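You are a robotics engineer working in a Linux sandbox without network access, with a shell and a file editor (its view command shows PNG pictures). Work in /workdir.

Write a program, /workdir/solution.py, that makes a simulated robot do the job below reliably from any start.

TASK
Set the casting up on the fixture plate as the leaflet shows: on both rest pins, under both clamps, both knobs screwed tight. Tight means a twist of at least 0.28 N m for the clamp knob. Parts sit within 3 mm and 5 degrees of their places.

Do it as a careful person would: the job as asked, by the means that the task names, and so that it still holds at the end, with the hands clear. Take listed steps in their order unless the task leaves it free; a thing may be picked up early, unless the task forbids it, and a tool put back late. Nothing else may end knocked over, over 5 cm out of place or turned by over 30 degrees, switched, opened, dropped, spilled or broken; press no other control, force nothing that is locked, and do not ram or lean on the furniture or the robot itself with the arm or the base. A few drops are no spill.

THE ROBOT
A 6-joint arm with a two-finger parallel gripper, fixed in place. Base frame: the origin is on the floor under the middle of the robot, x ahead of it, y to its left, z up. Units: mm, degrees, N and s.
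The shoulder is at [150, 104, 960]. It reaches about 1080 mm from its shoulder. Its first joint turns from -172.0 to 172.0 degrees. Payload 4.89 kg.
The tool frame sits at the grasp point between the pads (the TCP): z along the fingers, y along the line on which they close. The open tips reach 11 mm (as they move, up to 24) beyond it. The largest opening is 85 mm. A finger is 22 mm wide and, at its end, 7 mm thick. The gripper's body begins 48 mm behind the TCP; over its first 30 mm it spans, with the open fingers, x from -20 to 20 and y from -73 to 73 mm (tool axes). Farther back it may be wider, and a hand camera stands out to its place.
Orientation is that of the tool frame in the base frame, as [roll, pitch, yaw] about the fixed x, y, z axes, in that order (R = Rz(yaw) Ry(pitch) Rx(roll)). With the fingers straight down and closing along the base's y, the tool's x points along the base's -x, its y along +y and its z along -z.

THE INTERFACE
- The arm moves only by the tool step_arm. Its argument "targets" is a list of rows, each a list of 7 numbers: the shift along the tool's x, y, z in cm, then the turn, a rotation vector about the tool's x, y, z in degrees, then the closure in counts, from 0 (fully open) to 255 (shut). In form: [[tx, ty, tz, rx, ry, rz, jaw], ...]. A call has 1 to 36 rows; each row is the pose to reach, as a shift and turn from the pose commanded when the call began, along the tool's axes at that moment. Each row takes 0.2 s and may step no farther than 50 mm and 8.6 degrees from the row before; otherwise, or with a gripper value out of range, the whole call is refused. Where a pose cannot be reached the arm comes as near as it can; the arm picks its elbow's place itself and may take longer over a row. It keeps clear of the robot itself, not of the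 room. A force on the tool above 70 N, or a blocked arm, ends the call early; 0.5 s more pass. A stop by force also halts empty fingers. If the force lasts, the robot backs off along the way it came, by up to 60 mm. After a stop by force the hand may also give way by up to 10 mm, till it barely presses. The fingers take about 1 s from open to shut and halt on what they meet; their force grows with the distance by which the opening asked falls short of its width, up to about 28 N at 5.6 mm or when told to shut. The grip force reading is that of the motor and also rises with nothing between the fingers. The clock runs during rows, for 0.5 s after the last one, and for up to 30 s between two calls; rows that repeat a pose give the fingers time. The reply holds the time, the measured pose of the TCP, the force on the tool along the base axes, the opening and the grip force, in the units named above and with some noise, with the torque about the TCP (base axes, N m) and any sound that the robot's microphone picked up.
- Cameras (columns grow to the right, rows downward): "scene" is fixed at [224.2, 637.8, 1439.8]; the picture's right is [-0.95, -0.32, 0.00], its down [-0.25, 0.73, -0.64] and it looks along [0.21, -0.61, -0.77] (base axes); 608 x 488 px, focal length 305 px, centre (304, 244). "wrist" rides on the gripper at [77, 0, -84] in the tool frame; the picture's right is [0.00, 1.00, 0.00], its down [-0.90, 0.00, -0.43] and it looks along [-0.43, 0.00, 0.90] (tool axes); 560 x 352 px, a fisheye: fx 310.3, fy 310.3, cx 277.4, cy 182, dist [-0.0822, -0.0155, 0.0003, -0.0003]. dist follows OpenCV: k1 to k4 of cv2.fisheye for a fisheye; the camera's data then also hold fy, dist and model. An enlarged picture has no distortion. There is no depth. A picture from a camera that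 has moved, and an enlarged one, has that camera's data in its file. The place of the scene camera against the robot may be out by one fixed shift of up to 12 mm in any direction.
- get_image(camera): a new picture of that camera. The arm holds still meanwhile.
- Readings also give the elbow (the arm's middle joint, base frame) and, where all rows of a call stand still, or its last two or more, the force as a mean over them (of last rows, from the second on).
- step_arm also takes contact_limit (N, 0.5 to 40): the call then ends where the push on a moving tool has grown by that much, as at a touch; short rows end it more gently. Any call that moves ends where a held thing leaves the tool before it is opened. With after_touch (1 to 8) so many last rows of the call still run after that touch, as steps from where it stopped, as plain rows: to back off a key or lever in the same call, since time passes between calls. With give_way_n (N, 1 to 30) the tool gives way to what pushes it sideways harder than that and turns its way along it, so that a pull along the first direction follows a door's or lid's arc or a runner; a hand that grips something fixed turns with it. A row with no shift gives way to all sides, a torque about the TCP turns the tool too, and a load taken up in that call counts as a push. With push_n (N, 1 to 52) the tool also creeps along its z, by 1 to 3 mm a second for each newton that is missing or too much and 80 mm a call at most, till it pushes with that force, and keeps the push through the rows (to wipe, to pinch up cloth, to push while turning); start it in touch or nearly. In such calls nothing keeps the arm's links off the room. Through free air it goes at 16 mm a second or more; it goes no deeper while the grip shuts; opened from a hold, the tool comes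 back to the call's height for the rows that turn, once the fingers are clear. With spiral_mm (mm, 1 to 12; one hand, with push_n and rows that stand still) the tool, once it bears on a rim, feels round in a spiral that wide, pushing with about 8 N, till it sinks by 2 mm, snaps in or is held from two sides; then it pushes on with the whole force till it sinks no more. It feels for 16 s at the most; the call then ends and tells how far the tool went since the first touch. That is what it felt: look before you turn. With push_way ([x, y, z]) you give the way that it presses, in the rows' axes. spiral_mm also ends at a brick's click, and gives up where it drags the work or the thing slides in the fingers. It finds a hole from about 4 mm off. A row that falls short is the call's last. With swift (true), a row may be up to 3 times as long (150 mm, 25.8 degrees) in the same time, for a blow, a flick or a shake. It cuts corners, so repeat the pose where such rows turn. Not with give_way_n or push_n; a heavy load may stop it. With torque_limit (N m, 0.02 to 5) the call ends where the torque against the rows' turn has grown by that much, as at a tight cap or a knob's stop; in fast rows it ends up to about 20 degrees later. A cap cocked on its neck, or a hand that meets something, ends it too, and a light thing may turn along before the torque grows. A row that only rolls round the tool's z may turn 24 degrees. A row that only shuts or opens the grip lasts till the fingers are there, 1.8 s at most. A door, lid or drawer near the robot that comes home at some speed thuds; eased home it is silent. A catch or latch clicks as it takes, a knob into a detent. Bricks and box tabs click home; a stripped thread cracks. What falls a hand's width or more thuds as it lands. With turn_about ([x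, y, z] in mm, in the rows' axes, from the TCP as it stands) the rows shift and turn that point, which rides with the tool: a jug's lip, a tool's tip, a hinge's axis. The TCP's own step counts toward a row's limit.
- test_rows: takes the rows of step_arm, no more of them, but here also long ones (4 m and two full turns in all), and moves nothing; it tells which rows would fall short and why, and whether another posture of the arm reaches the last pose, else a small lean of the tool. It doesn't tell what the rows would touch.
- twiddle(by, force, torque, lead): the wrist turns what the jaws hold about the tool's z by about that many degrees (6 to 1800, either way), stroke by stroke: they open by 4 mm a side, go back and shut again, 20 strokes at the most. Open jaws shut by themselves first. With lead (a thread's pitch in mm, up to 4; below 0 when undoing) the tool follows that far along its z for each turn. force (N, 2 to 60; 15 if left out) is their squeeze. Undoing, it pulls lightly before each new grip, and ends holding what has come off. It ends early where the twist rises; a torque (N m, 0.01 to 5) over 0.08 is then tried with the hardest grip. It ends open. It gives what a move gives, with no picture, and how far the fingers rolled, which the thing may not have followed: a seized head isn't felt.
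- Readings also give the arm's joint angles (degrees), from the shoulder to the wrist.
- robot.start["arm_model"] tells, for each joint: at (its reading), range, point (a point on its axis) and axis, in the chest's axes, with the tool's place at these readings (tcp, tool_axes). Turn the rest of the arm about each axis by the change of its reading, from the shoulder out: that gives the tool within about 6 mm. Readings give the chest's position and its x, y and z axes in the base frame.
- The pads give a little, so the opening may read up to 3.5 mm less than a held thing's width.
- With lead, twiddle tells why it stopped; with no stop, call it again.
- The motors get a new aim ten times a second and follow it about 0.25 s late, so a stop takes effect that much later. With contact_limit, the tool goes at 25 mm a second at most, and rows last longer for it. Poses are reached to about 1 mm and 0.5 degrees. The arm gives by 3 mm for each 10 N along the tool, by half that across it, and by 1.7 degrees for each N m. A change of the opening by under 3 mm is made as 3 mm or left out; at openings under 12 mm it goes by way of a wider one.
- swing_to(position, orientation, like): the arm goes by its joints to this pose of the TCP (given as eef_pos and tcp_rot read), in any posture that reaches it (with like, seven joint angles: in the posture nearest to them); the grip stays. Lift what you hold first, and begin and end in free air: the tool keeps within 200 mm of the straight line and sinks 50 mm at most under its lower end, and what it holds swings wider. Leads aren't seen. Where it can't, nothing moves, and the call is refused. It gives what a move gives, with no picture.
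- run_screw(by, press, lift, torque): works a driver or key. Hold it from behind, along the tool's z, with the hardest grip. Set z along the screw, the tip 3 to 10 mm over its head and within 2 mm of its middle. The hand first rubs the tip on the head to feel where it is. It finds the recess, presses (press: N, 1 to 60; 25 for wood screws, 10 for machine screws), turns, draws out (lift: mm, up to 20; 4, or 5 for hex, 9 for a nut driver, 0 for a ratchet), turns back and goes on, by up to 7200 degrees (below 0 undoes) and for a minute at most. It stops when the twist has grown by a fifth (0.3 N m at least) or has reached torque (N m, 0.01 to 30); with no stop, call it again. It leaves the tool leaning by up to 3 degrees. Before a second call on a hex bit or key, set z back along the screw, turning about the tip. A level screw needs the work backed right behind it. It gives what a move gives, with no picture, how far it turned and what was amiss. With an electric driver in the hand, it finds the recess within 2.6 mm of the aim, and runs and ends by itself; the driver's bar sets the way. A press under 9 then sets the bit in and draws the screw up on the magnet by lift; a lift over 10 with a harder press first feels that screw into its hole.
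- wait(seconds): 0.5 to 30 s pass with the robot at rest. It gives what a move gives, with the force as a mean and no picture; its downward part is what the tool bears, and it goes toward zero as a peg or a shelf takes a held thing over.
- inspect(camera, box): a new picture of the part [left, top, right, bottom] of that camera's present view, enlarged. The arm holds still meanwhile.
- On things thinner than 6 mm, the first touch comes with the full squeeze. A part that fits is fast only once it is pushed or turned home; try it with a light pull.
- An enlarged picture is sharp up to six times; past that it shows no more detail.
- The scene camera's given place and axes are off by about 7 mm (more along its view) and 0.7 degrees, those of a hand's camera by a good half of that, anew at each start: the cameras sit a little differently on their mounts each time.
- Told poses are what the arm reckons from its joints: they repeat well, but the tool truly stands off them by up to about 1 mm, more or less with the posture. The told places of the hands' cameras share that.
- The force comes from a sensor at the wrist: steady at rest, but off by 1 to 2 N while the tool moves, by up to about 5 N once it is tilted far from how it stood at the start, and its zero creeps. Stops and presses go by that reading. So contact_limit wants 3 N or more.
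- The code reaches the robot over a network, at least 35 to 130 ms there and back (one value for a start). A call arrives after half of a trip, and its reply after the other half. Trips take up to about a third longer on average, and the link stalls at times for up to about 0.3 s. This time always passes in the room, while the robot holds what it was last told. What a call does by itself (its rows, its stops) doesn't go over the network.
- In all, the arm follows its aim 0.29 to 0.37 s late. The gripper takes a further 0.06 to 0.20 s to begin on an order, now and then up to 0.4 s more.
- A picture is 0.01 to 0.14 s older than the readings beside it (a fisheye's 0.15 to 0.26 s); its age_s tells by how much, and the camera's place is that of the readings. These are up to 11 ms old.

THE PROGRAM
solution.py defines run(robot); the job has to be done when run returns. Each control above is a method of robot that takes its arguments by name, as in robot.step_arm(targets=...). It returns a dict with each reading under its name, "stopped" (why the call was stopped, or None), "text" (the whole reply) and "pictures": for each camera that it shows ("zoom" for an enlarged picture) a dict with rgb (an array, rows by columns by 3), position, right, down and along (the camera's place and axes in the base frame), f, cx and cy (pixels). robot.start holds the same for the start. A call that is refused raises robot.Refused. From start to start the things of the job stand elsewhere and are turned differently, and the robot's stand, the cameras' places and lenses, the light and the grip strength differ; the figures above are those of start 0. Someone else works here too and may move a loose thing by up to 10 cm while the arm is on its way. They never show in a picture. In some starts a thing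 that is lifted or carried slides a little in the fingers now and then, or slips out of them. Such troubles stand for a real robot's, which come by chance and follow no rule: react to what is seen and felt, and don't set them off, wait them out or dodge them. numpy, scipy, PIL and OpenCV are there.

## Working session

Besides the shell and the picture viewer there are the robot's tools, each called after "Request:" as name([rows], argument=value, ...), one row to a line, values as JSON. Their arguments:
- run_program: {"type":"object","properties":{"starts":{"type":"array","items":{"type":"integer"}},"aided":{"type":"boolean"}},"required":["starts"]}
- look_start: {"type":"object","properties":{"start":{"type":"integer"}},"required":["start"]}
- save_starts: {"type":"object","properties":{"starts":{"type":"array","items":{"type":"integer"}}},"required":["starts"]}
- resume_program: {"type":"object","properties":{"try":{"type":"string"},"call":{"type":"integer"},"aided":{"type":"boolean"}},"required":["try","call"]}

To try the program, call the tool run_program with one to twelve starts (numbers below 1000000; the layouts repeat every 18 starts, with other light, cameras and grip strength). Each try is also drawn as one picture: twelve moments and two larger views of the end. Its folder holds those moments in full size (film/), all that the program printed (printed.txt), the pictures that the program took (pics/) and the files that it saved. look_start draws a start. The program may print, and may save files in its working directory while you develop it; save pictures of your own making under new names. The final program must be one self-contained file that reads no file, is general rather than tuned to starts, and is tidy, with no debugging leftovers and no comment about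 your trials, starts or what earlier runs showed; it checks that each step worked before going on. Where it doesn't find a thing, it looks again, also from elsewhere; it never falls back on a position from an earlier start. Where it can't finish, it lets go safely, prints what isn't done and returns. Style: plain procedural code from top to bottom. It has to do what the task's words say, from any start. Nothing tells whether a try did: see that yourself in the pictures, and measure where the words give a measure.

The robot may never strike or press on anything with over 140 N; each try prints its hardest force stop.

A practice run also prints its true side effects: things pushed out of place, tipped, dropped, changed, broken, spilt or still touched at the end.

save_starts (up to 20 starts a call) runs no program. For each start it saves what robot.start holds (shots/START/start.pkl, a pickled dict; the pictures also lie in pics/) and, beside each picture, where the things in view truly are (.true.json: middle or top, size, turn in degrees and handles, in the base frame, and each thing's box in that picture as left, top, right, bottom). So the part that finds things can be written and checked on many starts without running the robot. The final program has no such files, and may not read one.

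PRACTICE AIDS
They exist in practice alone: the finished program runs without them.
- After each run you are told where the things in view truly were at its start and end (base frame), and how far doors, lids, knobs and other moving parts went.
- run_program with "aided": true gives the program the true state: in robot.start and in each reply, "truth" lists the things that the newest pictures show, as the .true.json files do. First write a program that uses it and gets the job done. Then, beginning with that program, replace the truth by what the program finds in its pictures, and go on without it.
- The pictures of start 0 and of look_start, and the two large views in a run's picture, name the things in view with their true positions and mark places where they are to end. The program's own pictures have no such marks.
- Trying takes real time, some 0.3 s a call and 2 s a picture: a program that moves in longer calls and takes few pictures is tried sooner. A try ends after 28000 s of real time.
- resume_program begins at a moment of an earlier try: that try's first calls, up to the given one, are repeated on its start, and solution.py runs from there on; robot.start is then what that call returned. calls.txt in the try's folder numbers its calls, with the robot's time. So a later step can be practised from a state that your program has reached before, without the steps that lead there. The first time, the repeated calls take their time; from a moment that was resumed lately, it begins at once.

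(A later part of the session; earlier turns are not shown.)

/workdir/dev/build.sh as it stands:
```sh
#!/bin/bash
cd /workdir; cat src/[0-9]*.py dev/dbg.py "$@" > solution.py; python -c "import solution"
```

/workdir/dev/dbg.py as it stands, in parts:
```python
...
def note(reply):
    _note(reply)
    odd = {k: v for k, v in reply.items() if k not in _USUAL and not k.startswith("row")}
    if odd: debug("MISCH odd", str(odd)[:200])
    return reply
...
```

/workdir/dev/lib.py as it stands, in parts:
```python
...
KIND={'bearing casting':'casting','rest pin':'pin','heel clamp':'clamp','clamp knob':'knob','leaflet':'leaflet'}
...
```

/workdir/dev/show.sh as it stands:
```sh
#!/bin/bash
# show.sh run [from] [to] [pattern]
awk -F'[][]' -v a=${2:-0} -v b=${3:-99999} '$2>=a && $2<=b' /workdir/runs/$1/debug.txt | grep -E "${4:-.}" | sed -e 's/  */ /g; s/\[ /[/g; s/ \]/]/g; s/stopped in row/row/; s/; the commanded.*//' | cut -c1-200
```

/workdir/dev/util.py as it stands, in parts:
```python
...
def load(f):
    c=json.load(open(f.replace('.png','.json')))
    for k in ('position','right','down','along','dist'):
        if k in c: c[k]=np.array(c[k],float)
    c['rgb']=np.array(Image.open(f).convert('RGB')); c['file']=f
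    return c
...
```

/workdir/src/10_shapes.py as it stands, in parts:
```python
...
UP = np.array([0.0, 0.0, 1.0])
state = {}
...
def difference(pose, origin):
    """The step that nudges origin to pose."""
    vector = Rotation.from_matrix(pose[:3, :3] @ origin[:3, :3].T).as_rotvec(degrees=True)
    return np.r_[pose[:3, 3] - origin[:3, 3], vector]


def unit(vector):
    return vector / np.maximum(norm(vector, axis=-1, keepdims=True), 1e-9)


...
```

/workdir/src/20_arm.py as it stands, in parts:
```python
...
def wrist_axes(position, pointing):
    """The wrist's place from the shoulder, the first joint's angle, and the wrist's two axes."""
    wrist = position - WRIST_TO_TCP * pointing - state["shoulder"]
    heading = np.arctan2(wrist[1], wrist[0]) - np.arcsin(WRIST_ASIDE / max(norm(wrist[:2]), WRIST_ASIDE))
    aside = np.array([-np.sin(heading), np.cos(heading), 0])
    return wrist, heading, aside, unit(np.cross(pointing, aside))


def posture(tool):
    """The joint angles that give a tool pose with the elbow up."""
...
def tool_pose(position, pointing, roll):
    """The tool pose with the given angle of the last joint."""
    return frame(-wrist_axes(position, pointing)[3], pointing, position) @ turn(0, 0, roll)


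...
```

```bash
cd /workdir; dev/show.sh 018_start84 0 1000 | grep -v -E "examine (casting|clamp)|leaflet" | head -90; grep -l "out of reach" runs/01[3-8]*/debug.txt | xargs grep -c "out of reach"
```

```text
[24] calibration [-0.18 4.45 -6.09 0.23 -0.03 -0.54] [396.08 -617.69 750.65] [12, 11, 8, 12, 14] 0.22499046631048816
[36] rack 1.91 [-220.18 89.48 -0.64]
[36] bar 1.94 [185.52 9.2 90.42]
[85] examine pin [92. -91. -3.] ('pin', 'err [-0.72 0.33 -0.05] tilt 0.2/0', 0.96)
[100] examine pin [-95. 140. -3.] ('pin', 'err [-0.09 -0.25 -0.18] tilt 0.1/0', 0.94)
[112] examine pin [59. 142. -3.] ('knob', 'err [-1.2 0.71 -0.63] tilt 0.1/0', 0.92)
[128] examine pin [258. 290. -3.] ('knob', 'err [-0.47 0.13 -0.84] tilt 1.1/0', 0.95)
[128] plan pin drawback 3 width 24 leans 0 0 rooms [6 36] [5.48 36.] to [-38. -0. -13.] 0
[138] check [0. -0. 0. 0. 0. 0.] 0.0 err [48.28 -15.67 3.95] tilt 0.2/127
[138] SETBACK the pin is no longer where it was
[202] examine pin [139. -111. -3.] ('pin', 'err [-0.53 -0.03 -0.51] tilt 127.5/127', 0.87)
[218] examine pin [-95. 141. -3.] ('pin', 'err [-0.02 -0.06 -0.22] tilt 0.2/0', 0.95)
[231] examine pin [59. 142. -3.] ('knob', 'err [-0.91 0.64 -0.86] tilt 0.1/0', 0.92)
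[243] examine pin [258. 290. -3.] ('knob', 'err [-0.52 0.12 -0.99] tilt 0.6/0', 0.88)
[243] plan pin drawback 3 width 24 leans 0 0 rooms [6 36] [5.48 36.] to [-38. -0. -13.] 0
[254] check [-0.54 -0.12 0. 0. -0. -1.25] 0.96 err [-0.02 -0.06 -0.22] tilt 0.2/0
[259] shut 23.9 [0.32 0. 0.47]
[262] in hand pin [0.16 0.08 0.16 -0. -0.17 -0.] 0.98 0.98 err [-0.93 -0.06 -0.02] tilt 0.1/0 err [-0.93 0.17 -0.18] tilt 0.1/0
[265] MISCH drop pin [-38. -0. 50.]
[268] SETBACK dropped
[332] examine pin [139. -111. -3.] ('pin', 'err [-0.63 0.1 -0.47] tilt 127.6/127', 0.92)
[345] examine pin [-41. -2. 17.] ('pin', 'err [0.07 0.05 -1.16] tilt 0.2/0', 0.95)
[358] examine pin [59. 143. -3.] ('knob', 'err [-1.21 0.61 -0.69] tilt 0.6/0', 0.85)
[373] examine pin [258. 290. -3.] ('knob', 'err [-0.34 0.45 -0.47] tilt 0.7/0', 0.96)
[373] plan pin drawback 57 width 24 leans 38 27 rooms [4.99 36.] [6 36] to [359. -166. -15.] 63
[385] check [-0.34 -0.57 0.01 0. -0. 0.21] 0.94 err [-0.63 0.1 -0.47] tilt 127.6/127
[390] shut 23.9 [-0.32 0. -0.28]
[393] in hand pin [-0.05 -0.07 -0.07 -0. -0.13 0.02] 0.94 0.94 err [-0.62 0.12 0.4] tilt 127.5/127 err [-0.55 0.01 0.46] tilt 127.4/127
[396] MISCH drop pin [332. -160. 6.]
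[400] SETBACK dropped
[467] seat pin first rest pin 0.91 [0.55 -0.01 0.16] err [-0.17 -0.07 -1.35] tilt 0.2/0 39
[477] examine pin [338. -148. -3.] ('pin', 'err [-0.07 0.87 -1.04] tilt 62.0/62', 0.91)
[490] examine pin [58. 142. -3.] ('knob', 'err [-0.97 0.72 -0.56] tilt 0.8/0', 0.88)
[517] examine pin [258. 290. -3.] ('knob', 'err [-0.46 0.22 -0.92] tilt 0.5/0', 1.0)
[517] plan pin drawback 49 width 24 leans 29 34 rooms [5.33 36.] [6 36] to [360. -150. -20.] 0
[529] check [-0.56 0.26 0.01 -0. -0. -0.01] 0.87 err [-0.07 0.87 -1.04] tilt 62.0/62
[534] shut 23.6 [-0.09 0. -0.55]
[536] MISCH odd {'row 6': 'the held thing left the tool
[536] SETBACK row 6: the held thing left the tool
[602] seat pin first rest pin 0.97 [0.42 0.69 0.46] err [0.06 0.07 -0.65] tilt 0.5/0 39
[621] examine pin [342. -143. -3.] ('pin', 'err [-0.5 1.31 -0.24] tilt 90.1/90', 0.93)
[635] examine pin [59. 142. -3.] ('knob', 'err [-0.94 0.67 -0.49] tilt 0.1/0', 0.87)
[646] examine pin [259. 290. -3.] ('knob', 'err [-0.46 0.1 -1.29] tilt 0.5/0', 0.95)
[646] plan pin drawback 223 width 24 leans 56 34 rooms [4.64 36.] [6 36] to [360. -150. -20.] 0
[659] check [-0.34 -0.03 0.01 -0.01 0. -0.07] 0.94 err [-0.5 1.31 -0.24] tilt 90.1/90
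[665] shut 23.6 [-0.04 0. 0.05]
[667] in hand pin [-0.27 -0.45 -0.21 0.02 0.25 -0.01] 1.0 1.0 err [-0.57 0.54 -0.51] tilt 90.3/91 err [-1.05 0.29 -0.72] tilt 90.5/91
[670] MISCH odd {'out of reach, approached as far as the arm can': "row 9 (row 9: the arm would meet the robot's body; short by 2.0 mm and 7.0 degrees)"}
[670] in hand pin [0.15 0.25 0.08 0.03 -0.13 -0.02] 0.84 0.84 err [-1.08 0.64 -0.48] tilt 48.4/48 err [-0.8 0.8 -0.47] tilt 48.3/48
[671] MISCH odd {'out of reach, approached as far as the arm can': "row 1 (row 1: the arm would meet the robot's body; short by 3.0 mm and 6.0 degrees)"}
[671] in hand pin [0.04 0.03 0.03 0.01 0.01 -0.] 0.76 0.76 err [-0.9 0.8 -0.57] tilt 48.3/48 err [-0.86 0.84 -0.59] tilt 48.3/48
[674] MISCH odd {'out of reach, approached as far as the arm can': "row 1 (row 1: the arm would meet the robot's body; short by 3.0 mm and 6.0 degrees)"}
[674] in hand pin [-0.03 -0.09 -0.03 0.01 0.02 -0.] 0.77 0.77 err [-0.76 0.84 -0.59] tilt 48.3/48 err [-0.85 0.81 -0.58] tilt 48.3/48
[677] MISCH odd {'out of reach, approached as far as the arm can': "row 1 (row 1: the arm would meet the robot's body; short by 3.0 mm and 6.0 degrees)"}
[678] MISCH odd {'out of reach, approached as far as the arm can': "row 1 (row 1: the arm would meet the robot's body; short by 2.0 mm and 3.0 degrees)"}
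[678] down 21.46 [0.6, -0.2, -0.8] 
[681] MISCH odd {'out of reach, approached as far as the arm can': "row 1 (row 1: the arm would meet the robot's body; short by 3.0 mm and 0.0 degrees)"}
[684] MISCH odd {'out of reach, approached as far as the arm can': "row 1 (row 1: the arm would meet the robot's body; short by 20.0 mm and 0.0 degrees)"}
[685] MISCH odd {'out of reach, approached as far as the arm can': "row 1 (row 1: the arm would meet the robot's body; short by 34.0 mm and 3.0 degrees)"}
[690] examine pin [350. -147. 13.] None
[702] examine pin [350. -147. 13.] None
[702] SETBACK no loose pin was found
[766] seat pin first rest pin 0.93 [0.34 0.3 0.19] err [-0.17 0.15 -1.05] tilt 0.2/0 39
[784] examine pin [370. -124. -3.] ('pin', 'err [-0.29 0.18 -0.77] tilt 127.5/127', 0.91)
[798] examine pin [59. 142. -3.] ('knob', 'err [-1.32 0.56 -1.11] tilt 0.8/0', 0.89)
[809] examine pin [258. 290. -3.] ('knob', 'err [-0.51 0.19 -0.89] tilt 0.5/0', 0.95)
[809] plan pin drawback 58 width 24 leans 27 38 rooms [5.75 36.] [6 36] to [-47. -219. -15.] 63
[821] check [-0.32 -0.5 0. 0. 0. 0.04] 0.88 err [-0.29 0.18 -0.77] tilt 127.5/127
[826] shut 23.6 [-0.06 -0. -0.39]
[829] in hand pin [-0.12 0.01 -0.11 0. -0.17 0.01] 0.83 0.83 err [-0.32 0.18 -0.] tilt 127.7/127 err [-0.17 0.06 0.08] tilt 127.5/127
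[831] MISCH odd {'row 9': 'the held thing left the tool
[831] SETBACK row 9: the held thing left the tool
[896] seat pin first rest pin 0.96 [0.34 0.41 0.55] err [-0.04 0.14 -0.94] tilt 0.5/0 39
[906] examine pin [286. -174. -3.] ('pin', 'err [-0.55 0.08 -1.25] tilt 62.1/62', 0.87)
[920] examine pin [59. 143. -3.] ('knob', 'err [-1.15 0.48 -0.8] tilt 0.9/0', 0.86)
[933] examine pin [259. 290. -3.] ('knob', 'err [-0.52 0.24 -1.16] tilt 0.5/0', 0.94)
[933] plan pin drawback 54 width 24 leans 28 34 rooms [6 36] [6 36] to [-60. -210. -20.] 0
[946] check [-0.31 -0.28 0.01 -0. -0.01 -0.29] 0.92 err [-0.55 0.08 -1.25] tilt 62.1/62
[951] shut 23.9 [0.32 -0. -0.06]
[953] MISCH odd {'row 6': 'the held thing left the tool
[953] SETBACK row 6: the held thing left the tool
58
```

View /workdir/runs/018_start84/film.png

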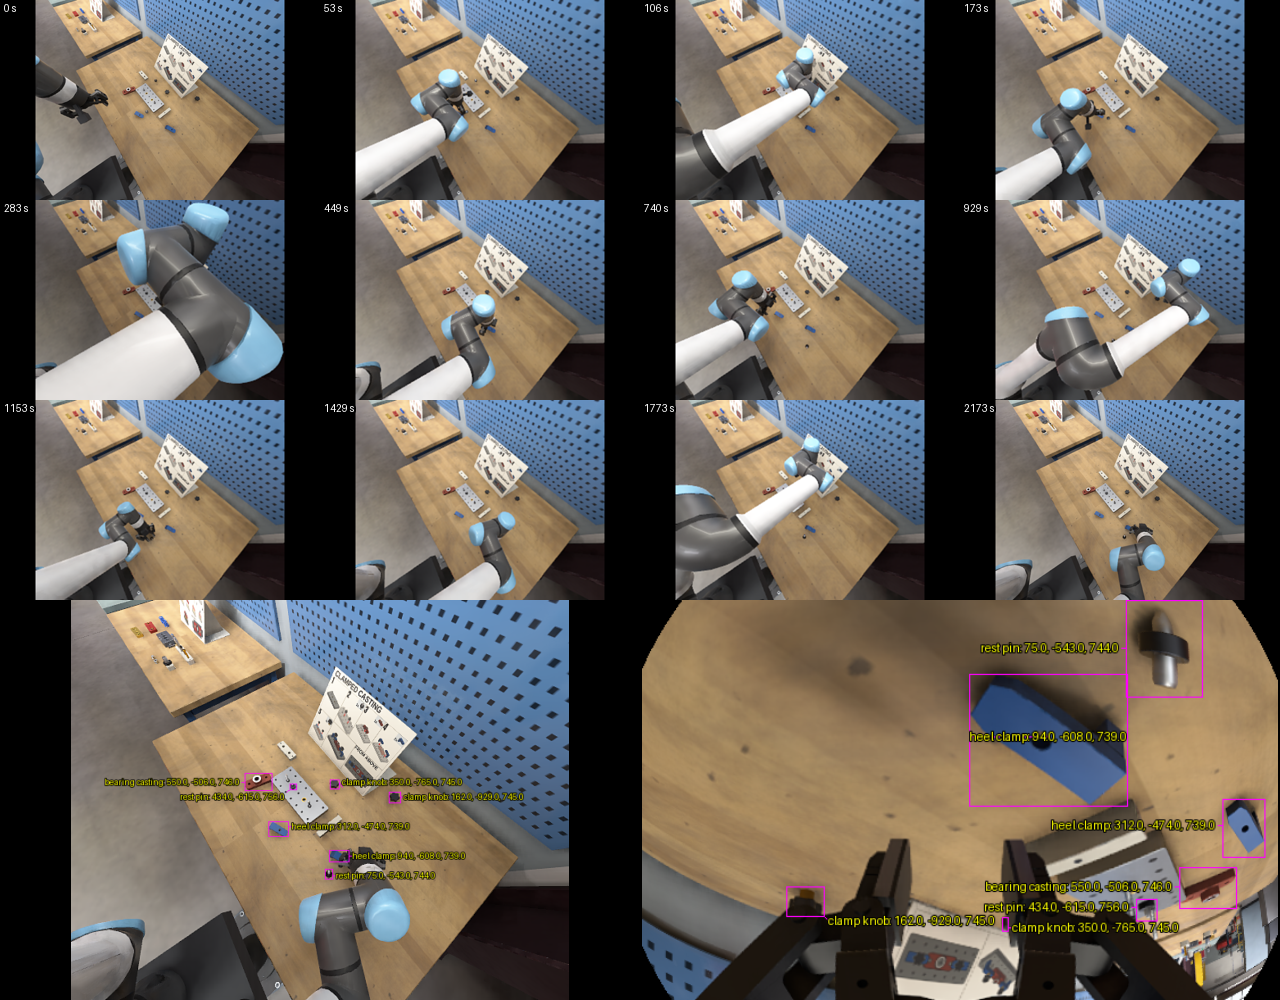

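```bash
cd /workdir/dev; cat lib.py | head -40; cat > t_body.py <<'E'
import sys,glob,pickle,numpy as np
np.set_printoptions(precision=0,suppress=True,linewidth=200)
def logs(p):
    with open(p,'rb') as f:
        while True:
            try: yield pickle.load(f)
            except EOFError: return
for e in logs('/workdir/runs/018_start84/log.pkl'):
    r=e['state']['reply']
    bad=[v for k,v in r.items() if k.startswith('out of')]
    if bad or r['joint angles'][0]<-100: print(e['tag'],int(r['time']),np.array(r['joint angles']),np.array(r['elbow']),np.array(r['eef_pos']),bad[0][-60:] if bad else '')
print(e['state']['shoulder'], r['chest position'], r['chest axes'])
E
python t_body.py | awk 'NR%1==0' | sort -k3,3 -u | head -70
```

```text
import glob,pickle,json,sys,time
from PIL import Image
for _f in sorted(glob.glob('/workdir/src/[0-9]*.py')): exec(compile(open(_f).read(),_f,'exec'))
np.set_printoptions(precision=2,suppress=True,linewidth=200)
debug=print
def mont(ims,cols,name='a.png',sc=1):
    ims=[cv2.resize(i,None,fx=sc,fy=sc,interpolation=cv2.INTER_AREA) if sc!=1 else i for i in ims]
    w=max(i.shape[1] for i in ims);h=max(i.shape[0] for i in ims)
    M=np.zeros((h*((len(ims)+cols-1)//cols),w*cols,3),np.uint8)
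    for k,i in enumerate(ims): M[k//cols*h:k//cols*h+i.shape[0],k%cols*w:k%cols*w+i.shape[1]]=i
    Image.fromarray(M).save('/workdir/dev/'+name)
def txt(im,t,at=(5,22),s=.7): cv2.putText(im,str(t),tuple(int(a) for a in at),0,s,(255,255,0),2 if s>.55 else 1);return im
def draw(pic,items,gamma=.7):
    im=(255*(pic['rgb']/255)**gamma).astype(np.uint8)
    for k,T in items:
        for p in SHAPES[k]:
            uv=project(pic,placed(T,p['corners']))
            if abs(uv).max()<2500: cv2.polylines(im,[cv2.convexHull((uv*16).astype(np.int32))],True,(0,255,0),1,cv2.LINE_AA,4)
    return im
state.update(shoulder=np.array([60,0,960.]),bench=745,mount=np.eye(4),held=None,things=[])
def logs(run):
    out=[]
    with open(run+'/log.pkl','rb') as f:
        while True:
            try: out.append(pickle.load(f))
            except EOFError: return out
def restore(e):
    import copy
    state.update(copy.deepcopy(e['state']))
    for p in e.get('pics',[]):
        p['smooth']=cv2.GaussianBlur(p['rgb'].astype(np.float32),(0,0),1.0)
    return e.get('pics')
RUNS=sorted(glob.glob('/workdir/runs/00[67]_*'))
KIND={'bearing casting':'casting','rest pin':'pin','heel clamp':'clamp','clamp knob':'knob','leaflet':'leaflet'}
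MID={'casting':[0,0,15],'pin':[0,0,17],'clamp':[-3.5,0,18.5],'knob':[0,0,13.5],'leaflet':[0,96.5,133]}
def tpose(t):
    k=KIND[t['name']]
    return k,shift(t['centre'])@turn(0,0,t['yaw']+(180 if k=='clamp' else 0))@turn(0,t['tilt'],0)@shift(-np.array(MID[k]))
def wood_of(pics,plate):
    X,Y=np.meshgrid(np.arange(-350,350,10.),np.arange(-200,150,10.));g=placed(plate,np.stack([X,Y,0*X-20],-1))
[ 60.  -0. 960.] [-0.1, -0.1, 960.1] [[1.0, 0.0, 0.0], [0.0, 1.0, 0.0], [0.0, 0.0, 1.0]]
examine 517 [-101.   62.    0.   40.  107.   71.  -76.] [  -3. -371. 1158.] [ 106. -902.  857.] 
hand 1429 [-102.   33.    0.  100.  107.  102.  146.] [  18. -229. 1315.] [  36. -513.  792.] 
check 528 [-103.   35.    0.   95.  102.   97.    1.] [  13. -237. 1310.] [  47. -530.  801.] 
examine 320 [-104.   22.    0.  106.  130.   85.  -77.] [  27. -158. 1353.] [  66. -592.  869.] 
examine 620 [-106.    9.    0.  127.  140.   91.   16.] [  50.  -63. 1380.] [  60. -477.  869.] 
examine 2018 [-107.   20.    0.  108.  124.   87. -138.] [  24. -143. 1359.] [  47. -559.  869.] 
examine 784 [-108.   11.    0.  123.  140.   92.   17.] [  41.  -82. 1377.] [  36. -499.  869.] 
examine 1221 [-109.   23.    0.  107.  128.   77.  -49.] [  14. -159. 1351.] [  59. -590.  862.] ould meet the robot's body; short by 6.0 mm and 8.0 degrees)
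hand 669 [-110.   27.    0.  112.  124.   88.  -14.] [   2. -182. 1340.] [  33. -502.  785.] ould meet the robot's body; short by 2.0 mm and 7.0 degrees)
check 1323 [-111.   16.    0.  114.  121.   90.  -63.] [  24. -112. 1368.] [  12. -497.  863.] uld meet the robot's body; short by 11.0 mm and 4.0 degrees)
check 1806 [-112.   32.    0.  110.  153.   61.   37.] [ -19. -213. 1319.] [  67. -651.  817.] uld meet the robot's body; short by 15.0 mm and 8.0 degrees)
examine 476 [-113.   10.    0.  124.  134.   85.  -82.] [  38.  -67. 1379.] [  20. -481.  869.] 
examine 1317 [-114.   11.    0.  118.  125.   86.  -70.] [  33.  -76. 1377.] [   6. -486.  880.] ould meet the robot's body; short by 7.0 mm and 4.0 degrees)
examine 1385 [-115.   12.    0.  124.  139.   84. -123.] [  31.  -80. 1376.] [   7. -496.  862.] ould meet the robot's body; short by 5.0 mm and 3.0 degrees)
```

```bash
cd /workdir; cat runs/018_start72/printed.txt | cut -c1-200; dev/show.sh 018_start72 | grep -n -i -B6 -A3 -E "70 N|force" | head -60
```

```text
Setback: dropped
Setback: dropped
Setback: dropped
Setback: dropped
Setback: dropped
Setback: dropped
Setback: dropped
The casting is clamped and both knobs are tight.
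92-[840] plan clamp drawback 204 width 70 leans 34 56 rooms [6 82] [6 82] to [-359. 1. -22.] 5
93-[840] plan clamp drawback 120 width 70 leans 23 23 rooms [4 78] [6 82] to [-370. 30. -7.] 90
94-[852] check [-0.28 0.04 0. -0.03 -0.02 -0.06] 0.67 err [-0.59 -0.23 0.08] tilt 90.0/90
95-[858] shut 69.9 [-0.6 0. 0.87]
96-[860] in hand clamp [0.16 0.45 0.12 0.05 -0.28 -0.11] 0.94 0.94 err [-0.34 0.39 0.27] tilt 89.9/90 err [-0.01 0.7 0.13] tilt 90.2/90
97-[867] MISCH drop clamp [-369. 30. 10.]
98:[871] MISCH odd {'stops so far': '1, the hardest at 70 N', 'row 3': 'the force on the tool passed its limit at 70 N (the readings are from after the stop)
99-[871] SETBACK dropped
100:[873] MISCH odd {'stops so far': '1, the hardest at 70 N'}
101:[876] MISCH odd {'stops so far': '1, the hardest at 70 N'}
102:[879] MISCH odd {'stops so far': '1, the hardest at 70 N'}
103:[882] MISCH odd {'stops so far': '1, the hardest at 70 N'}
104:[884] MISCH odd {'stops so far': '1, the hardest at 70 N'}
105:[887] MISCH odd {'stops so far': '1, the hardest at 70 N'}
106-[887] leaflet 1.78 [-8.43 189.17 1.09]
107:[891] MISCH odd {'stops so far': '1, the hardest at 70 N'}
108:[896] MISCH odd {'stops so far': '1, the hardest at 70 N'}
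109:[898] MISCH odd {'stops so far': '1, the hardest at 70 N'}
110-[898] seat casting casting 0.97 [0.33 0.1 0.65] err [-0.82 0.17 0.28] tilt 0.7/0 18
111:[900] MISCH odd {'stops so far': '1, the hardest at 70 N'}
112:[904] MISCH odd {'stops so far': '1, the hardest at 70 N'}
113-[904] seat clamp first clamp 0.99 [0.46 -0.59 0.49] err [-0.97 0.58 -0.91] tilt 0.5/0 [-95, -121, 7.9, -0.1] 18
114:[908] MISCH odd {'stops so far': '1, the hardest at 70 N'}
115:[913] MISCH odd {'stops so far': '1, the hardest at 70 N'}
116:[914] MISCH odd {'stops so far': '1, the hardest at 70 N'}
117-[914] examine clamp [-382. 4. -3.] ('clamp', 'err [-0.68 0.02 -0.1] tilt 90.2/90', 0.88)
118:[922] MISCH odd {'stops so far': '1, the hardest at 70 N'}
119:[927] MISCH odd {'stops so far': '1, the hardest at 70 N'}
120:[932] MISCH odd {'stops so far': '1, the hardest at 70 N'}
121-[932] examine pin [241. -39. -3.] ('knob', 'err [-0.13 0.16 0.05] tilt 0.5/0', 0.93)
122:[939] MISCH odd {'stops so far': '1, the hardest at 70 N'}
123:[944] MISCH odd {'stops so far': '1, the hardest at 70 N'}
124:[945] MISCH odd {'stops so far': '1, the hardest at 70 N'}
125-[945] examine pin [289. 138. -3.] ('knob', 'err [-0.95 -0.03 -0.78] tilt 0.1/0', 0.96)
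126-[945] plan clamp drawback 204 width 70 leans 34 56 rooms [6 82] [6 82] to [-359. 1. -22.] 5
127:[951] MISCH odd {'stops so far': '1, the hardest at 70 N'}
128:[956] MISCH odd {'stops so far': '1, the hardest at 70 N'}
129:[957] MISCH odd {'stops so far': '1, the hardest at 70 N'}
130-[957] check [-0.46 0.21 -0.14 0.07 0.02 0.77] 0.93 err [-0.68 0.02 -0.1] tilt 90.2/90
131:[961] MISCH odd {'stops so far': '1, the hardest at 70 N'}
132:[963] MISCH odd {'stops so far': '1, the hardest at 70 N'}
133-[963] shut 69.9 [0.25 0. 0.27]
134:[965] MISCH odd {'stops so far': '1, the hardest at 70 N'}
135-[965] in hand clamp [-0.09 0.4 0.26 0.07 -0. -0.13] 0.98 0.98 err [-0.4 -0.78 -0.36] tilt 90.4/90 err [-0.59 -0.39 -0.51] tilt 90.4/90
136:[970] MISCH odd {'stops so far': '1, the hardest at 70 N'}
137:[973] MISCH odd {'stops so far': '1, the hardest at 70 N'}
138-[973] in hand clamp [-0.33 -0.55 -0.15 0.06 0.12 -0.08] 0.99 0.99 err [0.3 0.53 0.25] tilt 4.9/5 err [-0.27 0.17 0.11] tilt 4.9/5
139:[975] MISCH odd {'stops so far': '1, the hardest at 70 N'}
140:[977] MISCH odd {'stops so far': '1, the hardest at 70 N'}
141-[977] down 0.06 [0.3, 3.4, -1.9] 
142:[979] MISCH odd {'stops so far': '1, the hardest at 70 N'}
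143:[982] MISCH odd {'stops so far': '1, the hardest at 70 N'}
144:[983] MISCH odd {'stops so far': '1, the hardest at 70 N'}
145:[985] MISCH odd {'stops so far': '1, the hardest at 70 N'}
146:[987] MISCH odd {'stops so far': '1, the hardest at 70 N'}
147:[990] MISCH odd {'stops so far': '1, the hardest at 70 N'}
148-[990] examine clamp [-360. -0. 9.] ('clamp', 'err [-0.85 -0.19 -0.07] tilt 23.5/23', 0.88)
149-[990] plan clamp drawback 25 width 26 leans 23 0 rooms [6 38] [6 38] to [75. -0. 0.] 0
150:[996] MISCH odd {'stops so far': '1, the hardest at 70 N'}
151:[1000] MISCH odd {'stops so far': '1, the hardest at 70 N'}
```

```bash
cd /workdir/dev; cat > t_cam.py <<'E'
from lib import *
for r in sorted(glob.glob('/workdir/runs/01[58]_*')):
    L=logs(r); j=np.array([e['state']['reply']['joint angles'][0] for e in L])
    s=int(r.split('start')[1]); 
    try: cam=pickle.load(open('/workdir/shots/%d/start.pkl'%(s%18),'rb'))['pictures']['scene']['position']
    except Exception as ex: cam=None
    P=L[-1]['state']['things'][0]['pose']
    print(s,s%18,P[:3,3].round(),round(np.degrees(np.arctan2(P[1,1],P[0,1]))),j.min(),j.max(),cam)
E
python t_cam.py
cat > m_probe.py <<'E'
def run(robot):
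    start = robot.start
    state.update({"shoulder": np.add(start["chest position"], start["arm_model"]["point"][0]), "held": None, "opening": 85})
    note(start)
    f = open("probe.txt", "w")
    print(start["pictures"]["scene"]["position"], file=f)
    for out in (400, 550, 750):
      for z in (800, 1000):
        for lean in (0, 35, -35):
          for side in (-1, 1):
            poses = []
            for h in range(0, 175, 5):
                a = np.radians(side * h); ahead = np.array([np.cos(a), np.sin(a), 0]); aside = np.cross(UP, ahead)
                pos = state["shoulder"] * [1, 1, 0] + out * ahead + z * UP
                poses.append(tool_pose(pos, unit(-UP + np.tan(np.radians(lean)) * aside), 0))
            origin = inv(state["tool"])
            steps = [difference(origin @ pose, np.eye(4)) for pose in poses]
            rows = [[*(step[:3] / 10).tolist(), *step[3:].tolist(), 0] for step in steps]
            try: r = robot.test_rows(targets=rows)
            except robot.Refused as e: print("refused", e, file=f); continue
            import re
            m = re.search(r"row (\d+)", r["text"])
            if m:
                p = poses[int(m.group(1)) - 1]
                print(out, z, lean, side, p[:3, 3].round(), (wrist_axes(p[:3, 3], p[:3, 2])[0] + state["shoulder"]).round(), posture(p).round(), r["text"][:140].replace("\n", " "), file=f)
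            else: print(out, z, lean, side, r["text"][:100], file=f)
    f.close()
E
./build.sh dev/m_probe.py
```

```text
37 1 [107. 650. 751.] 100 30.4 100.9 [  57.6  496.7 1428.8]
40 4 [480. 434. 769.] 48 6.5 77.7 [ 221.1 -481.  1452.5]
41 5 [248. 636. 764.] 94 38.0 89.8 [  51.9  640.1 1439.8]
44 8 [161. 630. 760.] 95 31.3 98.7 [  53.   506.8 1443.8]
45 9 [ 477. -481.  768.] -44 -85.2 -42.8 [  58.4 -643.7 1279.8]
46 10 [364. 652. 757.] 93 26.4 80.3 [  60.   644.7 1278.8]
47 11 [426. 563. 753.] 77 11.1 72.8 [ 407.9 -638.4 1451.5]
48 12 [557. 542. 763.] 4 -0.2 51.4 [ 231.2  646.9 1447. ]
49 13 [227. 665. 765.] 95 35.9 94.6 [ 399.3  642.3 1436.2]
51 15 [581. 456. 767.] 59 7.5 58.8 [ 410.1 -482.9 1296. ]
52 16 [605. 279. 750.] 48 -14.0 50.5 [ 398.6  642.4 1279. ]
53 17 [577. 343. 753.] 57 0.7 55.6 [ 397.3 -630.1 1302.4]
72 0 [596. 316. 750.] 48 -22.2 59.6 [ 224.2  637.8 1439.8]
74 2 [659. 288. 768.] 43 -19.5 57.4 [ 224.1  640.  1286.2]
77 5 [248. 636. 769.] 93 22.7 108.4 [  51.9  640.1 1439.8]
79 7 [344. 634. 760.] 91 29.8 82.6 [ 211.2 -482.3 1445.2]
80 8 [161. 629. 769.] 95 30.9 114.3 [  53.   506.8 1443.8]
84 12 [ 396. -618.  751.] -85 -114.7 -47.1 [ 231.2  646.9 1447. ]
86 14 [611. 379. 758.] 49 -10.9 58.5 [ 402.4  642.4 1442.6]
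89 17 [577. 343. 767.] 57 -9.0 55.6 [ 397.3 -630.1 1302.4]
```

Request:
run_program(starts=[84,1], aided=true)

```text
start 84: the program ran to its end; ended at 3 s after 36 calls; force stops 0; side effects: none; picture: runs/019_start84/film.png
truly, at the start (base frame, mm): bearing casting middle [550.0, -506.0, 746.0], turned 81.0 degrees; rest pin middle [298.0, -535.0, 748.0], turned 98.0 degrees; heel clamp middle [312.0, -474.0, 739.0], turned 29.0 degrees; rest pin middle [502.0, -750.0, 748.0], turned 157.0 degrees; heel clamp middle [94.0, -608.0, 739.0], turned 29.0 degrees; clamp knob middle [350.0, -765.0, 745.0], turned 106.0 degrees; clamp knob middle [162.0, -929.0, 745.0], turned 156.0 degrees
truly, at the end (base frame, mm): bearing casting middle [550.0, -506.0, 746.0], turned 81.0 degrees; rest pin middle [298.0, -535.0, 748.0], turned 98.0 degrees; heel clamp middle [312.0, -474.0, 739.0], turned 29.0 degrees; rest pin middle [502.0, -750.0, 748.0], turned 157.0 degrees; heel clamp middle [94.0, -608.0, 739.0], turned 29.0 degrees; clamp knob middle [350.0, -765.0, 745.0], turned 106.0 degrees; clamp knob middle [162.0, -929.0, 745.0], turned 156.0 degrees

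start 1: the program ran to its end; ended at 3 s after 36 calls; force stops 0; side effects: none; picture: runs/019_start1/film.png
truly, at the start (base frame, mm): bearing casting middle [48.0, 771.0, 745.0], turned 4.0 degrees; rest pin middle [-66.0, 588.0, 747.0], turned -163.0 degrees; heel clamp middle [358.0, 805.0, 738.0], turned -158.0 degrees; rest pin middle [97.0, 717.0, 747.0], turned 106.0 degrees; heel clamp middle [462.0, 531.0, 738.0], turned 128.0 degrees; clamp knob middle [148.0, 566.0, 744.0], turned -89.0 degrees; clamp knob middle [216.0, 797.0, 744.0], turned -62.0 degrees
truly, at the end (base frame, mm): bearing casting middle [48.0, 771.0, 745.0], turned 4.0 degrees; rest pin middle [-66.0, 588.0, 747.0], turned -163.0 degrees; heel clamp middle [358.0, 805.0, 738.0], turned -158.0 degrees; rest pin middle [97.0, 717.0, 747.0], turned 106.0 degrees; heel clamp middle [462.0, 531.0, 738.0], turned 128.0 degrees; clamp knob middle [148.0, 566.0, 744.0], turned -89.0 degrees; clamp knob middle [216.0, 797.0, 744.0], turned -62.0 degrees
```

```bash
cd /workdir; sed -e 's/  */ /g' runs/019_start84/probe.txt | cut -c1-210; head -1 runs/019_start1/probe.txt;  sed -e 's/  */ /g' runs/019_start1/probe.txt | cut -c1-50 | diff - <(sed -e 's/  */ /g' runs/019_start84/probe.txt | cut -c1-50) | grep '^<'
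```

```text
[ 57.1 -504.8 1430.3]
400 800 0 -1 [ 60. -400. 800.] [ 60. -400. 1042.] [-110. 10. 0. 139. 149. 90. 0.] would fall short: row 19, 20, 21, 22, 23, 24, 25, 26, 27, 28, 29, 30, 31, 32, 33, 34, 35 (row 19: the arm would meet the robot's
400 800 0 1 [-268. 229. 800.] [-268. 229. 1042.] [125. 10. 0. 139. 149. 90. 0.] would fall short: row 30, 31, 32, 33, 34, 35 (row 30: the arm would meet the robot's body; short by 7.0 mm and 1.0 degrees; no cle
400 800 35 -1 [ 129. -394. 800.] [ -7. -418. 998.] [-118. 14. 0. 134. 125. 63. -0.] would fall short: row 17, 18, 19, 20, 21, 22, 23, 24, 25, 26, 27, 28, 29, 30, 31, 32, 33, 34, 35 (row 17: the arm would meet t
400 800 35 1 [-326. 103. 800.] [-291. 238. 998.] [127. 14. 0. 134. 125. 63. 0.] would fall short: row 34, 35 (row 34: the arm would meet the robot's body; short by 12.0 mm and 2.0 degrees; no clear posture reac
400 800 -35 -1 [-109. -363. 800.] [ 17. -421. 998.] [-114. 20. 0. 137. 156. 125. 0.] would fall short: row 24, 25, 26, 27, 28, 29, 30, 31, 32, 33, 34, 35 (row 24: the arm would meet the robot's body; short by 2
400 800 -35 1 [-197. 306. 800.] [-304. 217. 998.] [131. 20. 0. 137. 156. 125. 0.] would fall short: row 27, 28, 29, 30, 31, 32, 33, 34, 35 (row 27: the arm would meet the robot's body; short by 36.0 mm and 5.0 
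400 1000 0 -1 [ 60. -400. 1000.] [ 60. -400. 1242.] [-110. -12. 0. 122. 110. 90. 0.] would fall short: row 19, 20, 21, 22, 23, 24, 25, 26, 27, 28, 29, 30, 31, 32, 33, 34, 35 (row 19: the arm would meet the robo
400 1000 0 1 [ -44. 386. 1000.] [ -44. 386. 1242.] [ 85. -12. 0. 122. 110. 90. -0.] would fall short: row 22, 23, 24, 25, 26, 27, 28, 29, 30, 31, 32, 33, 34, 35 (row 22: the arm would meet the robot's body; sho
400 1000 35 -1 [ 163. -386. 1000.] [ 29. -422. 1198.] [-113. -7. 0. 119. 88. 63. 0.] would fall short: row 16, 17, 18, 19, 20, 21, 22, 23, 24, 25, 26, 27, 28, 29, 30, 31, 32, 33, 34, 35 (row 16: the arm would m
400 1000 35 1 [-223. 283. 1000.] [-125. 381. 1198.] [ 97. -7. 0. 119. 88. 63. 0.] would fall short: row 28, 29, 30, 31, 32, 33, 34, 35 (row 28: the arm would meet the robot's body; short by 10.0 mm and 1.0 degr
400 1000 -35 -1 [ -77. -376. 1000.] [ 54. -423. 1198.] [-109. -6. 0. 124. 117. 125. -0.] would fall short: row 23, 24, 25, 26, 27, 28, 29, 30, 31, 32, 33, 34, 35 (row 23: the arm would meet the robot's body; sh
400 1000 -35 1 [ -10. 394. 1000.] [-146. 370. 1198.] [101. -6. 0. 124. 117. 125. -0.] would fall short: row 21, 22, 23, 24, 25, 26, 27, 28, 29, 30, 31, 32, 33, 34, 35 (row 21: the arm would meet the robot's bod
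550 800 0 -1 [ -36. -542. 800.] [ -36. -542. 1042.] [-114. 26. 0. 115. 140. 90. -0.] would fall short: row 21, 22, 23, 24, 25, 26, 27, 28, 29, 30, 31, 32, 33, 34, 35 (row 21: the arm would meet the robot's body
550 800 0 1 [-361. 353. 800.] [-361. 353. 1042.] [126. 26. 0. 115. 140. 90. -0.] would fall short: row 29, 30, 31, 32, 33, 34, 35 (row 29: the arm would meet the robot's body; short by 6.0 mm and 1.0 degrees; n
550 800 35 -1 [ 108. -548. 800.] [ -30. -560. 998.] [-113. 29. 0. 111. 122. 60. -0.] would fall short: row 18, 19, 20, 21, 22, 23, 24, 25, 26, 27, 28, 29, 30, 31, 32, 33, 34, 35 (row 18: the arm would meet the 
550 800 35 1 [-439. 232. 800.] [-380. 358. 998.] [127. 29. 0. 111. 122. 60. -0.] would fall short: row 32, 33, 34, 35 (row 32: the arm would meet the robot's body; short by 19.0 mm and 2.0 degrees; no clear pos
550 800 -35 -1 [-173. -499. 800.] [ -47. -557. 998.] [-114. 32. 0. 113. 145. 125. -0.] would fall short: row 24, 25, 26, 27, 28, 29, 30, 31, 32, 33, 34, 35 (row 24: the arm would meet the robot's body; short by
550 800 -35 1 [-256. 450. 800.] [-369. 371. 998.] [126. 32. 0. 113. 145. 125. -0.] would fall short: row 26, 27, 28, 29, 30, 31, 32, 33, 34, 35 (row 26: the arm would meet the robot's body; short by 6.0 mm and 
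550 1000 0 -1 [ -82. -531. 1000.] [ -82. -531. 1242.] [-119. 9. 0. 102. 111. 90. -0.] would fall short: row 22, 23, 24, 25, 26, 27, 28, 29, 30, 31, 32, 33, 34, 35 (row 22: the arm would meet the robot's body; s
550 1000 0 1 [-361. 353. 1000.] [-361. 353. 1242.] [126. 9. 0. 102. 111. 90. -0.] would fall short: row 29, 30, 31, 32, 33, 34, 35 (row 29: the arm would meet the robot's body; short by 18.0 mm and 2.0 degrees;
550 1000 35 -1 [ 60. -550. 1000.] [ -79. -550. 1198.] [-118. 13. 0. 99. 94. 60. -0.] would fall short: row 19, 20, 21, 22, 23, 24, 25, 26, 27, 28, 29, 30, 31, 32, 33, 34, 35 (row 19: the arm would meet the robo
550 1000 35 1 [-439. 232. 1000.] [-380. 358. 1198.] [127. 13. 0. 99. 94. 60. -0.] would fall short: row 32, 33, 34, 35 (row 32: the arm would meet the robot's body; short by 18.0 mm and 2.0 degrees; no clear po
550 1000 -35 -1 [-173. -499. 1000.] [ -47. -557. 1198.] [-114. 14. 0. 103. 116. 125. -0.] would fall short: row 24, 25, 26, 27, 28, 29, 30, 31, 32, 33, 34, 35 (row 24: the arm would meet the robot's body; short
550 1000 -35 1 [-294. 421. 1000.] [-400. 332. 1198.] [131. 14. 0. 103. 116. 125. 0.] would fall short: row 27, 28, 29, 30, 31, 32, 33, 34, 35 (row 27: the arm would meet the robot's body; short by 47.0 mm and 5
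750 800 0 -1 [-257. -680. 800.] [-257. -680. 1042.] [-125. 46. 0. 76. 123. 90. 0.] would fall short: row 24, 25, 26, 27, 28, 29, 30, 31, 32, 33, 34, 35 (row 24: the arm would meet the robot's body; short by 38.
750 800 0 1 [-470. 530. 800.] [-470. 530. 1042.] [125. 46. 0. 76. 123. 90. 0.] would fall short: row 28, 29, 30, 31, 32, 33, 34, 35 (row 28: the arm would meet the robot's body; short by 8.0 mm and 1.0 degrees;
750 800 35 -1 [-197. -705. 800.] [-327. -657. 998.] [-131. 50. 0. 73. 109. 58. 0.] would fall short: row 23, 24, 25, 26, 27, 28, 29, 30, 31, 32, 33, 34, 35 (row 23: the arm would meet the robot's body; short by
750 800 35 1 [-554. 430. 800.] [-475. 544. 998.] [124. 50. 0. 73. 109. 58. 0.] would fall short: row 30, 31, 32, 33, 34, 35 (row 30: the arm would meet the robot's body; short by 7.0 mm and 1.0 degrees; no clea
750 800 -35 -1 [-620. -317. 800.] [-561. -443. 998.] [-155. 51. 0. 74. 125. 125. -0.] would fall short: row 32, 33, 34, 35 (row 32: the arm would meet the robot's body; short by 63.0 mm and 5.0 degrees; no clea
750 800 -35 1 [-370. 614. 800.] [-484. 535. 998.] [125. 51. 0. 74. 125. 125. 0.] would fall short: row 26, 27, 28, 29, 30, 31, 32, 33, 34, 35 (row 26: the arm would meet the robot's body; short by 20.0 mm and 2
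750 1000 0 -1 [-134. -725. 1000.] [-134. -725. 1242.] [-115. 36. 0. 63. 99. 90. 0.] would fall short: row 22, 23, 24, 25, 26, 27, 28, 29, 30, 31, 32, 33, 34, 35 (row 22: the arm would meet the robot's body; sho
750 1000 0 1 [-515. 482. 1000.] [-515. 482. 1242.] [130. 36. 0. 63. 99. 90. 0.] would fall short: row 29, 30, 31, 32, 33, 34, 35 (row 29: the arm would meet the robot's body; short by 65.0 mm and 6.0 degrees; n
750 1000 35 -1 [ -5. -747. 1000.] [-144. -735. 1198.] [-116. 39. 0. 61. 86. 58. -0.] would fall short: row 20, 21, 22, 23, 24, 25, 26, 27, 28, 29, 30, 31, 32, 33, 34, 35 (row 20: the arm would meet the robot's 
750 1000 35 1 [-590. 375. 1000.] [-520. 495. 1198.] [129. 39. 0. 61. 86. 58. -0.] would fall short: row 31, 32, 33, 34, 35 (row 31: the arm would meet the robot's body; short by 64.0 mm and 5.0 degrees; no clea
750 1000 -35 -1 [-315. -650. 1000.] [-195. -719. 1198.] [-120. 39. 0. 64. 103. 125. 0.] would fall short: row 25, 26, 27, 28, 29, 30, 31, 32, 33, 34, 35 (row 25: the arm would meet the robot's body; short by 59
750 1000 -35 1 [-370. 614. 1000.] [-484. 535. 1198.] [125. 39. 0. 64. 103. 125. 0.] would fall short: row 26, 27, 28, 29, 30, 31, 32, 33, 34, 35 (row 26: the arm would meet the robot's body; short by 12.0 mm an
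[  57.6  496.7 1428.8]
< [ 57.6 496.7 1428.8]
```

Request:
save_starts(starts=[1008,1009,1010,1011,1012,1013,1014,1015,1016,1017,1018,1019,1020,1021,1022,1023,1024,1025,1038,1056])

```text
shots/1008: start.pkl, pics/000_scene.true.json, pics/000_wrist.true.json
shots/1009: start.pkl, pics/000_scene.true.json, pics/000_wrist.true.json
shots/1010: start.pkl, pics/000_scene.true.json, pics/000_wrist.true.json
shots/1011: start.pkl, pics/000_scene.true.json, pics/000_wrist.true.json
shots/1012: start.pkl, pics/000_scene.true.json, pics/000_wrist.true.json
shots/1013: start.pkl, pics/000_scene.true.json, pics/000_wrist.true.json
shots/1014: start.pkl, pics/000_scene.true.json, pics/000_wrist.true.json
shots/1015: start.pkl, pics/000_scene.true.json, pics/000_wrist.true.json
shots/1016: start.pkl, pics/000_scene.true.json, pics/000_wrist.true.json
shots/1017: start.pkl, pics/000_scene.true.json, pics/000_wrist.true.json
shots/1018: start.pkl, pics/000_scene.true.json, pics/000_wrist.true.json
shots/1019: start.pkl, pics/000_scene.true.json, pics/000_wrist.true.json
shots/1020: start.pkl, pics/000_scene.true.json, pics/000_wrist.true.json
shots/1021: start.pkl, pics/000_scene.true.json, pics/000_wrist.true.json
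shots/1022: start.pkl, pics/000_scene.true.json, pics/000_wrist.true.json
shots/1023: start.pkl, pics/000_scene.true.json, pics/000_wrist.true.json
shots/1024: start.pkl, pics/000_scene.true.json, pics/000_wrist.true.json
shots/1025: start.pkl, pics/000_scene.true.json, pics/000_wrist.true.json
shots/1038: start.pkl, pics/000_scene.true.json, pics/000_wrist.true.json
shots/1056: start.pkl, pics/000_scene.true.json, pics/000_wrist.true.json
```

```bash
cd /workdir/dev; cat > t_stands.py <<'E'
from lib import *
import os
rows=[]
for d in os.listdir('/workdir/shots'):
    s=int(d)
    st=pickle.load(open(f'/workdir/shots/{s}/start.pkl','rb'))
    T=json.load(open(f'/workdir/shots/{s}/pics/000_scene.true.json'))
    T=T if isinstance(T,list) else T.get('things',T)
    js=[posture(tool_pose(np.array(t['centre'],float),-UP,0))[0] for t in T if t['name'] in KIND and t['name']!='leaflet']
    c=[t['centre'] for t in T if 'casting' in t['name']]
    rows.append((s%18,s,np.array(st['pictures']['scene']['position']).round(),c,len(js),round(min(js)),round(max(js))))
for r in sorted(rows,key=lambda r:r[:2]): print(*r)
E
python t_stands.py
```

```text
0 0 [ 224.  638. 1440.] [[321.0, 446.0, 753.0]] 7 -7 45
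0 1008 [ 226.  490. 1443.] [[321.0, 446.0, 757.0]] 7 -7 45
1 1 [  58.  497. 1429.] [[48.0, 771.0, 745.0]] 7 41 89
1 1009 [ 215. -636. 1434.] [[49.0, 771.0, 746.0]] 7 41 89
2 2 [ 224.  640. 1286.] [[457.0, 628.0, 761.0]] 7 -9 47
2 1010 [ 223.  642. 1429.] [[457.0, 628.0, 745.0]] 7 -9 47
3 3 [ 394.  647. 1444.] [[60.0, 608.0, 761.0]] 7 31 77
3 1011 [ 226.  645. 1434.] [[60.0, 608.0, 750.0]] 7 31 77
4 4 [ 221. -481. 1452.] [[294.0, 765.0, 757.0]] 7 19 63
4 1012 [  56. -481. 1448.] [[294.0, 765.0, 748.0]] 7 19 63
5 5 [  52.  640. 1440.] [[-11.0, 544.0, 755.0]] 7 39 86
5 1013 [ 396.  644. 1431.] [[-11.0, 544.0, 748.0]] 7 39 86
6 6 [  53. -484. 1443.] [[421.0, 579.0, 752.0]] 7 -7 47
6 1014 [ 406.  492. 1448.] [[420.0, 580.0, 763.0]] 7 -7 47
7 7 [ 211. -482. 1445.] [[39.0, 635.0, 747.0]] 7 33 80
7 1015 [ 222.  646. 1447.] [[39.0, 635.0, 765.0]] 7 33 80
8 8 [  53.  507. 1444.] [[66.0, 735.0, 761.0]] 7 45 95
8 1016 [ 394.  644. 1434.] [[67.0, 735.0, 750.0]] 7 45 95
9 9 [  58. -644. 1280.] [[619.0, -339.0, 755.0]] 7 -81 -43
9 1017 [  62. -650. 1440.] [[619.0, -339.0, 754.0]] 7 -81 -43
10 10 [  60.  645. 1279.] [[28.0, 612.0, 753.0]] 7 43 80
10 1018 [ 224.  496. 1447.] [[28.0, 612.0, 764.0]] 7 43 80
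11 11 [ 408. -638. 1452.] [[275.0, 468.0, 745.0]] 6 27 50
11 1019 [ 398. -485. 1470.] [[275.0, 468.0, 762.0]] 7 27 69
12 12 [ 231.  647. 1447.] [[445.0, 695.0, 761.0]] 7 12 51
12 1020 [  63.  492. 1291.] [[445.0, 695.0, 762.0]] 7 12 51
12 1038 [  66.  496. 1281.] [[445.0, 695.0, 750.0]] 7 12 51
12 1056 [  53. -632. 1448.] [[445.0, 695.0, 754.0]] 6 12 51
13 13 [ 399.  642. 1436.] [[18.0, 622.0, 753.0]] 7 40 81
13 1021 [  55.  496. 1446.] [[18.0, 622.0, 763.0]] 7 40 81
14 14 [ 402.  642. 1443.] [[333.0, 530.0, 759.0]] 7 4 51
14 1022 [ 230.  646. 1436.] [[338.0, 460.0, 750.0]] 7 -1 47
15 15 [ 410. -483. 1296.] [[357.0, 571.0, 757.0]] 7 11 51
15 1023 [ 232.  494. 1277.] [[357.0, 571.0, 751.0]] 7 11 51
16 16 [ 399.  642. 1279.] [[362.0, 572.0, 756.0]] 7 2 50
16 1024 [ 397.  645. 1433.] [[362.0, 572.0, 750.0]] 7 2 50
17 17 [ 397. -630. 1302.] [[266.0, 533.0, 762.0]] 7 5 55
17 1025 [ 399. -486. 1437.] [[266.0, 533.0, 749.0]] 7 5 55
```

```bash
cd /workdir/dev; cat > m_probe.py <<'E'
def run(robot):
    import re
    start = robot.start
    state.update({"shoulder": np.add(start["chest position"], start["arm_model"]["point"][0]), "held": None, "opening": 85})
    note(start)
    f = open("probe.txt", "w")
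    for s, e in [(60,30),(45,40),(30,60),(20,70),(10,80),(30,140),(45,130),(20,150),(5,150),(3,100),(0,140),(-5,110),(-10,110),(-15,115),(-20,120),(-25,125),(-30,125),(-40,130)]:
          res = []
          for side in (-1, 1):
            poses = []
            for h in range(0, 144, 4):
                a = np.radians(side * h - 12); ahead = np.array([np.cos(a), np.sin(a), 0]); aside = np.cross(UP, ahead)
                S, E = np.radians([s, s + e])
                pos = state["shoulder"] + ahead * (425*np.sin(S)+392*np.sin(E)+100) + 134*aside + UP*(425*np.cos(S)+392*np.cos(E)-242)
                poses.append(tool_pose(pos, -UP, 0))
            origin = inv(state["tool"])
            steps = [difference(origin @ pose, np.eye(4)) for pose in poses]
            rows = [[*(step[:3] / 10).tolist(), *step[3:].tolist(), 0] for step in steps]
            try: r = robot.test_rows(targets=rows)
            except robot.Refused as ex: res.append("refused"); continue
            m = re.search(r"row ([\d, ]+)", r["text"])
            res.append([int(round(posture(poses[int(k) - 1])[0])) for k in (m.group(1).split(",")[0], m.group(1).split(",")[-1])] if m else None)
          print(s, e, round(norm((pos-state["shoulder"])[:2])), round(pos[2]), res, file=f)
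    f.close()
E
./build.sh dev/m_probe.py
```

```text
(no output)
```

Request:
run_program(starts=[1], aided=true)

```text
start 1: the program ran to its end; ended at 3 s after 36 calls; force stops 0; side effects: none; picture: runs/021_start1/film.png
truly, at the start (base frame, mm): bearing casting middle [48.0, 771.0, 745.0], turned 4.0 degrees; rest pin middle [-66.0, 588.0, 747.0], turned -163.0 degrees; heel clamp middle [358.0, 805.0, 738.0], turned -158.0 degrees; rest pin middle [97.0, 717.0, 747.0], turned 106.0 degrees; heel clamp middle [462.0, 531.0, 738.0], turned 128.0 degrees; clamp knob middle [148.0, 566.0, 744.0], turned -89.0 degrees; clamp knob middle [216.0, 797.0, 744.0], turned -62.0 degrees
truly, at the end (base frame, mm): bearing casting middle [48.0, 771.0, 745.0], turned 4.0 degrees; rest pin middle [-66.0, 588.0, 747.0], turned -163.0 degrees; heel clamp middle [358.0, 805.0, 738.0], turned -158.0 degrees; rest pin middle [97.0, 717.0, 747.0], turned 106.0 degrees; heel clamp middle [462.0, 531.0, 738.0], turned 128.0 degrees; clamp knob middle [148.0, 566.0, 744.0], turned -89.0 degrees; clamp knob middle [216.0, 797.0, 744.0], turned -62.0 degrees
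```

```bash
cd /workdir; cat runs/020_start1/probe.txt
```

```text
cat: runs/020_start1/probe.txt: No such file or directory
```

```bash
cd /workdir; cat runs/021_start1/probe.txt; cd dev; cat > t_j.py <<'E'
from lib import *
import matplotlib
J=[]
for r in sorted(glob.glob('/workdir/runs/01[5-8]_*')):
    try: L=logs(r)
    except Exception: continue
    J+=[(e['tag'],*e['state']['reply']['joint angles'][:2]) for e in L]
print(sorted({(t,int(a//10*10),int(b//5*5)) for t,a,b in J if b<0}))
E
python t_j.py 2>&1 | tail -3 || true; sed -i '/matplotlib/d' t_j.py; python t_j.py
```

```text
60 30 870 930 [[-152, -152], [124, 128]]
45 40 802 1053 [[-124, -152], [128, 128]]
30 60 717 1086 [[-112, -152], [128, 128]]
20 70 651 1117 [[-112, -152], [128, 128]]
10 80 581 1136 [[-116, -152], [128, 128]]
30 140 403 700 [[-112, -152], [128, 128]]
45 130 455 628 [[-128, -152], [128, 128]]
20 150 341 731 [[-108, -152], [128, 128]]
5 150 331 786 [[-108, -152], [124, 128]]
3 100 522 1054 [[-116, -152], [124, 128]]
0 140 377 843 [[-108, -152], [116, 128]]
-5 110 461 1040 [[-116, -152], [104, 128]]
-10 110 433 1068 [[-112, -152], [92, 128]]
-15 115 399 1060 [[-108, -152], [76, 128]]
-20 120 366 1049 [[-108, -152], [40, 128]]
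-25 125 334 1035 [[-112, -152], [36, 128]]
-30 125 309 1052 [[-112, -152], [32, 128]]
-40 130 257 1043 [[-140, -152], [28, 128]]
  File "/workdir/dev/t_j.py", line 2, in <module>
    import matplotlib
ModuleNotFoundError: No module named 'matplotlib'
[('examine', -60, -10), ('examine', 50, -10)]
```

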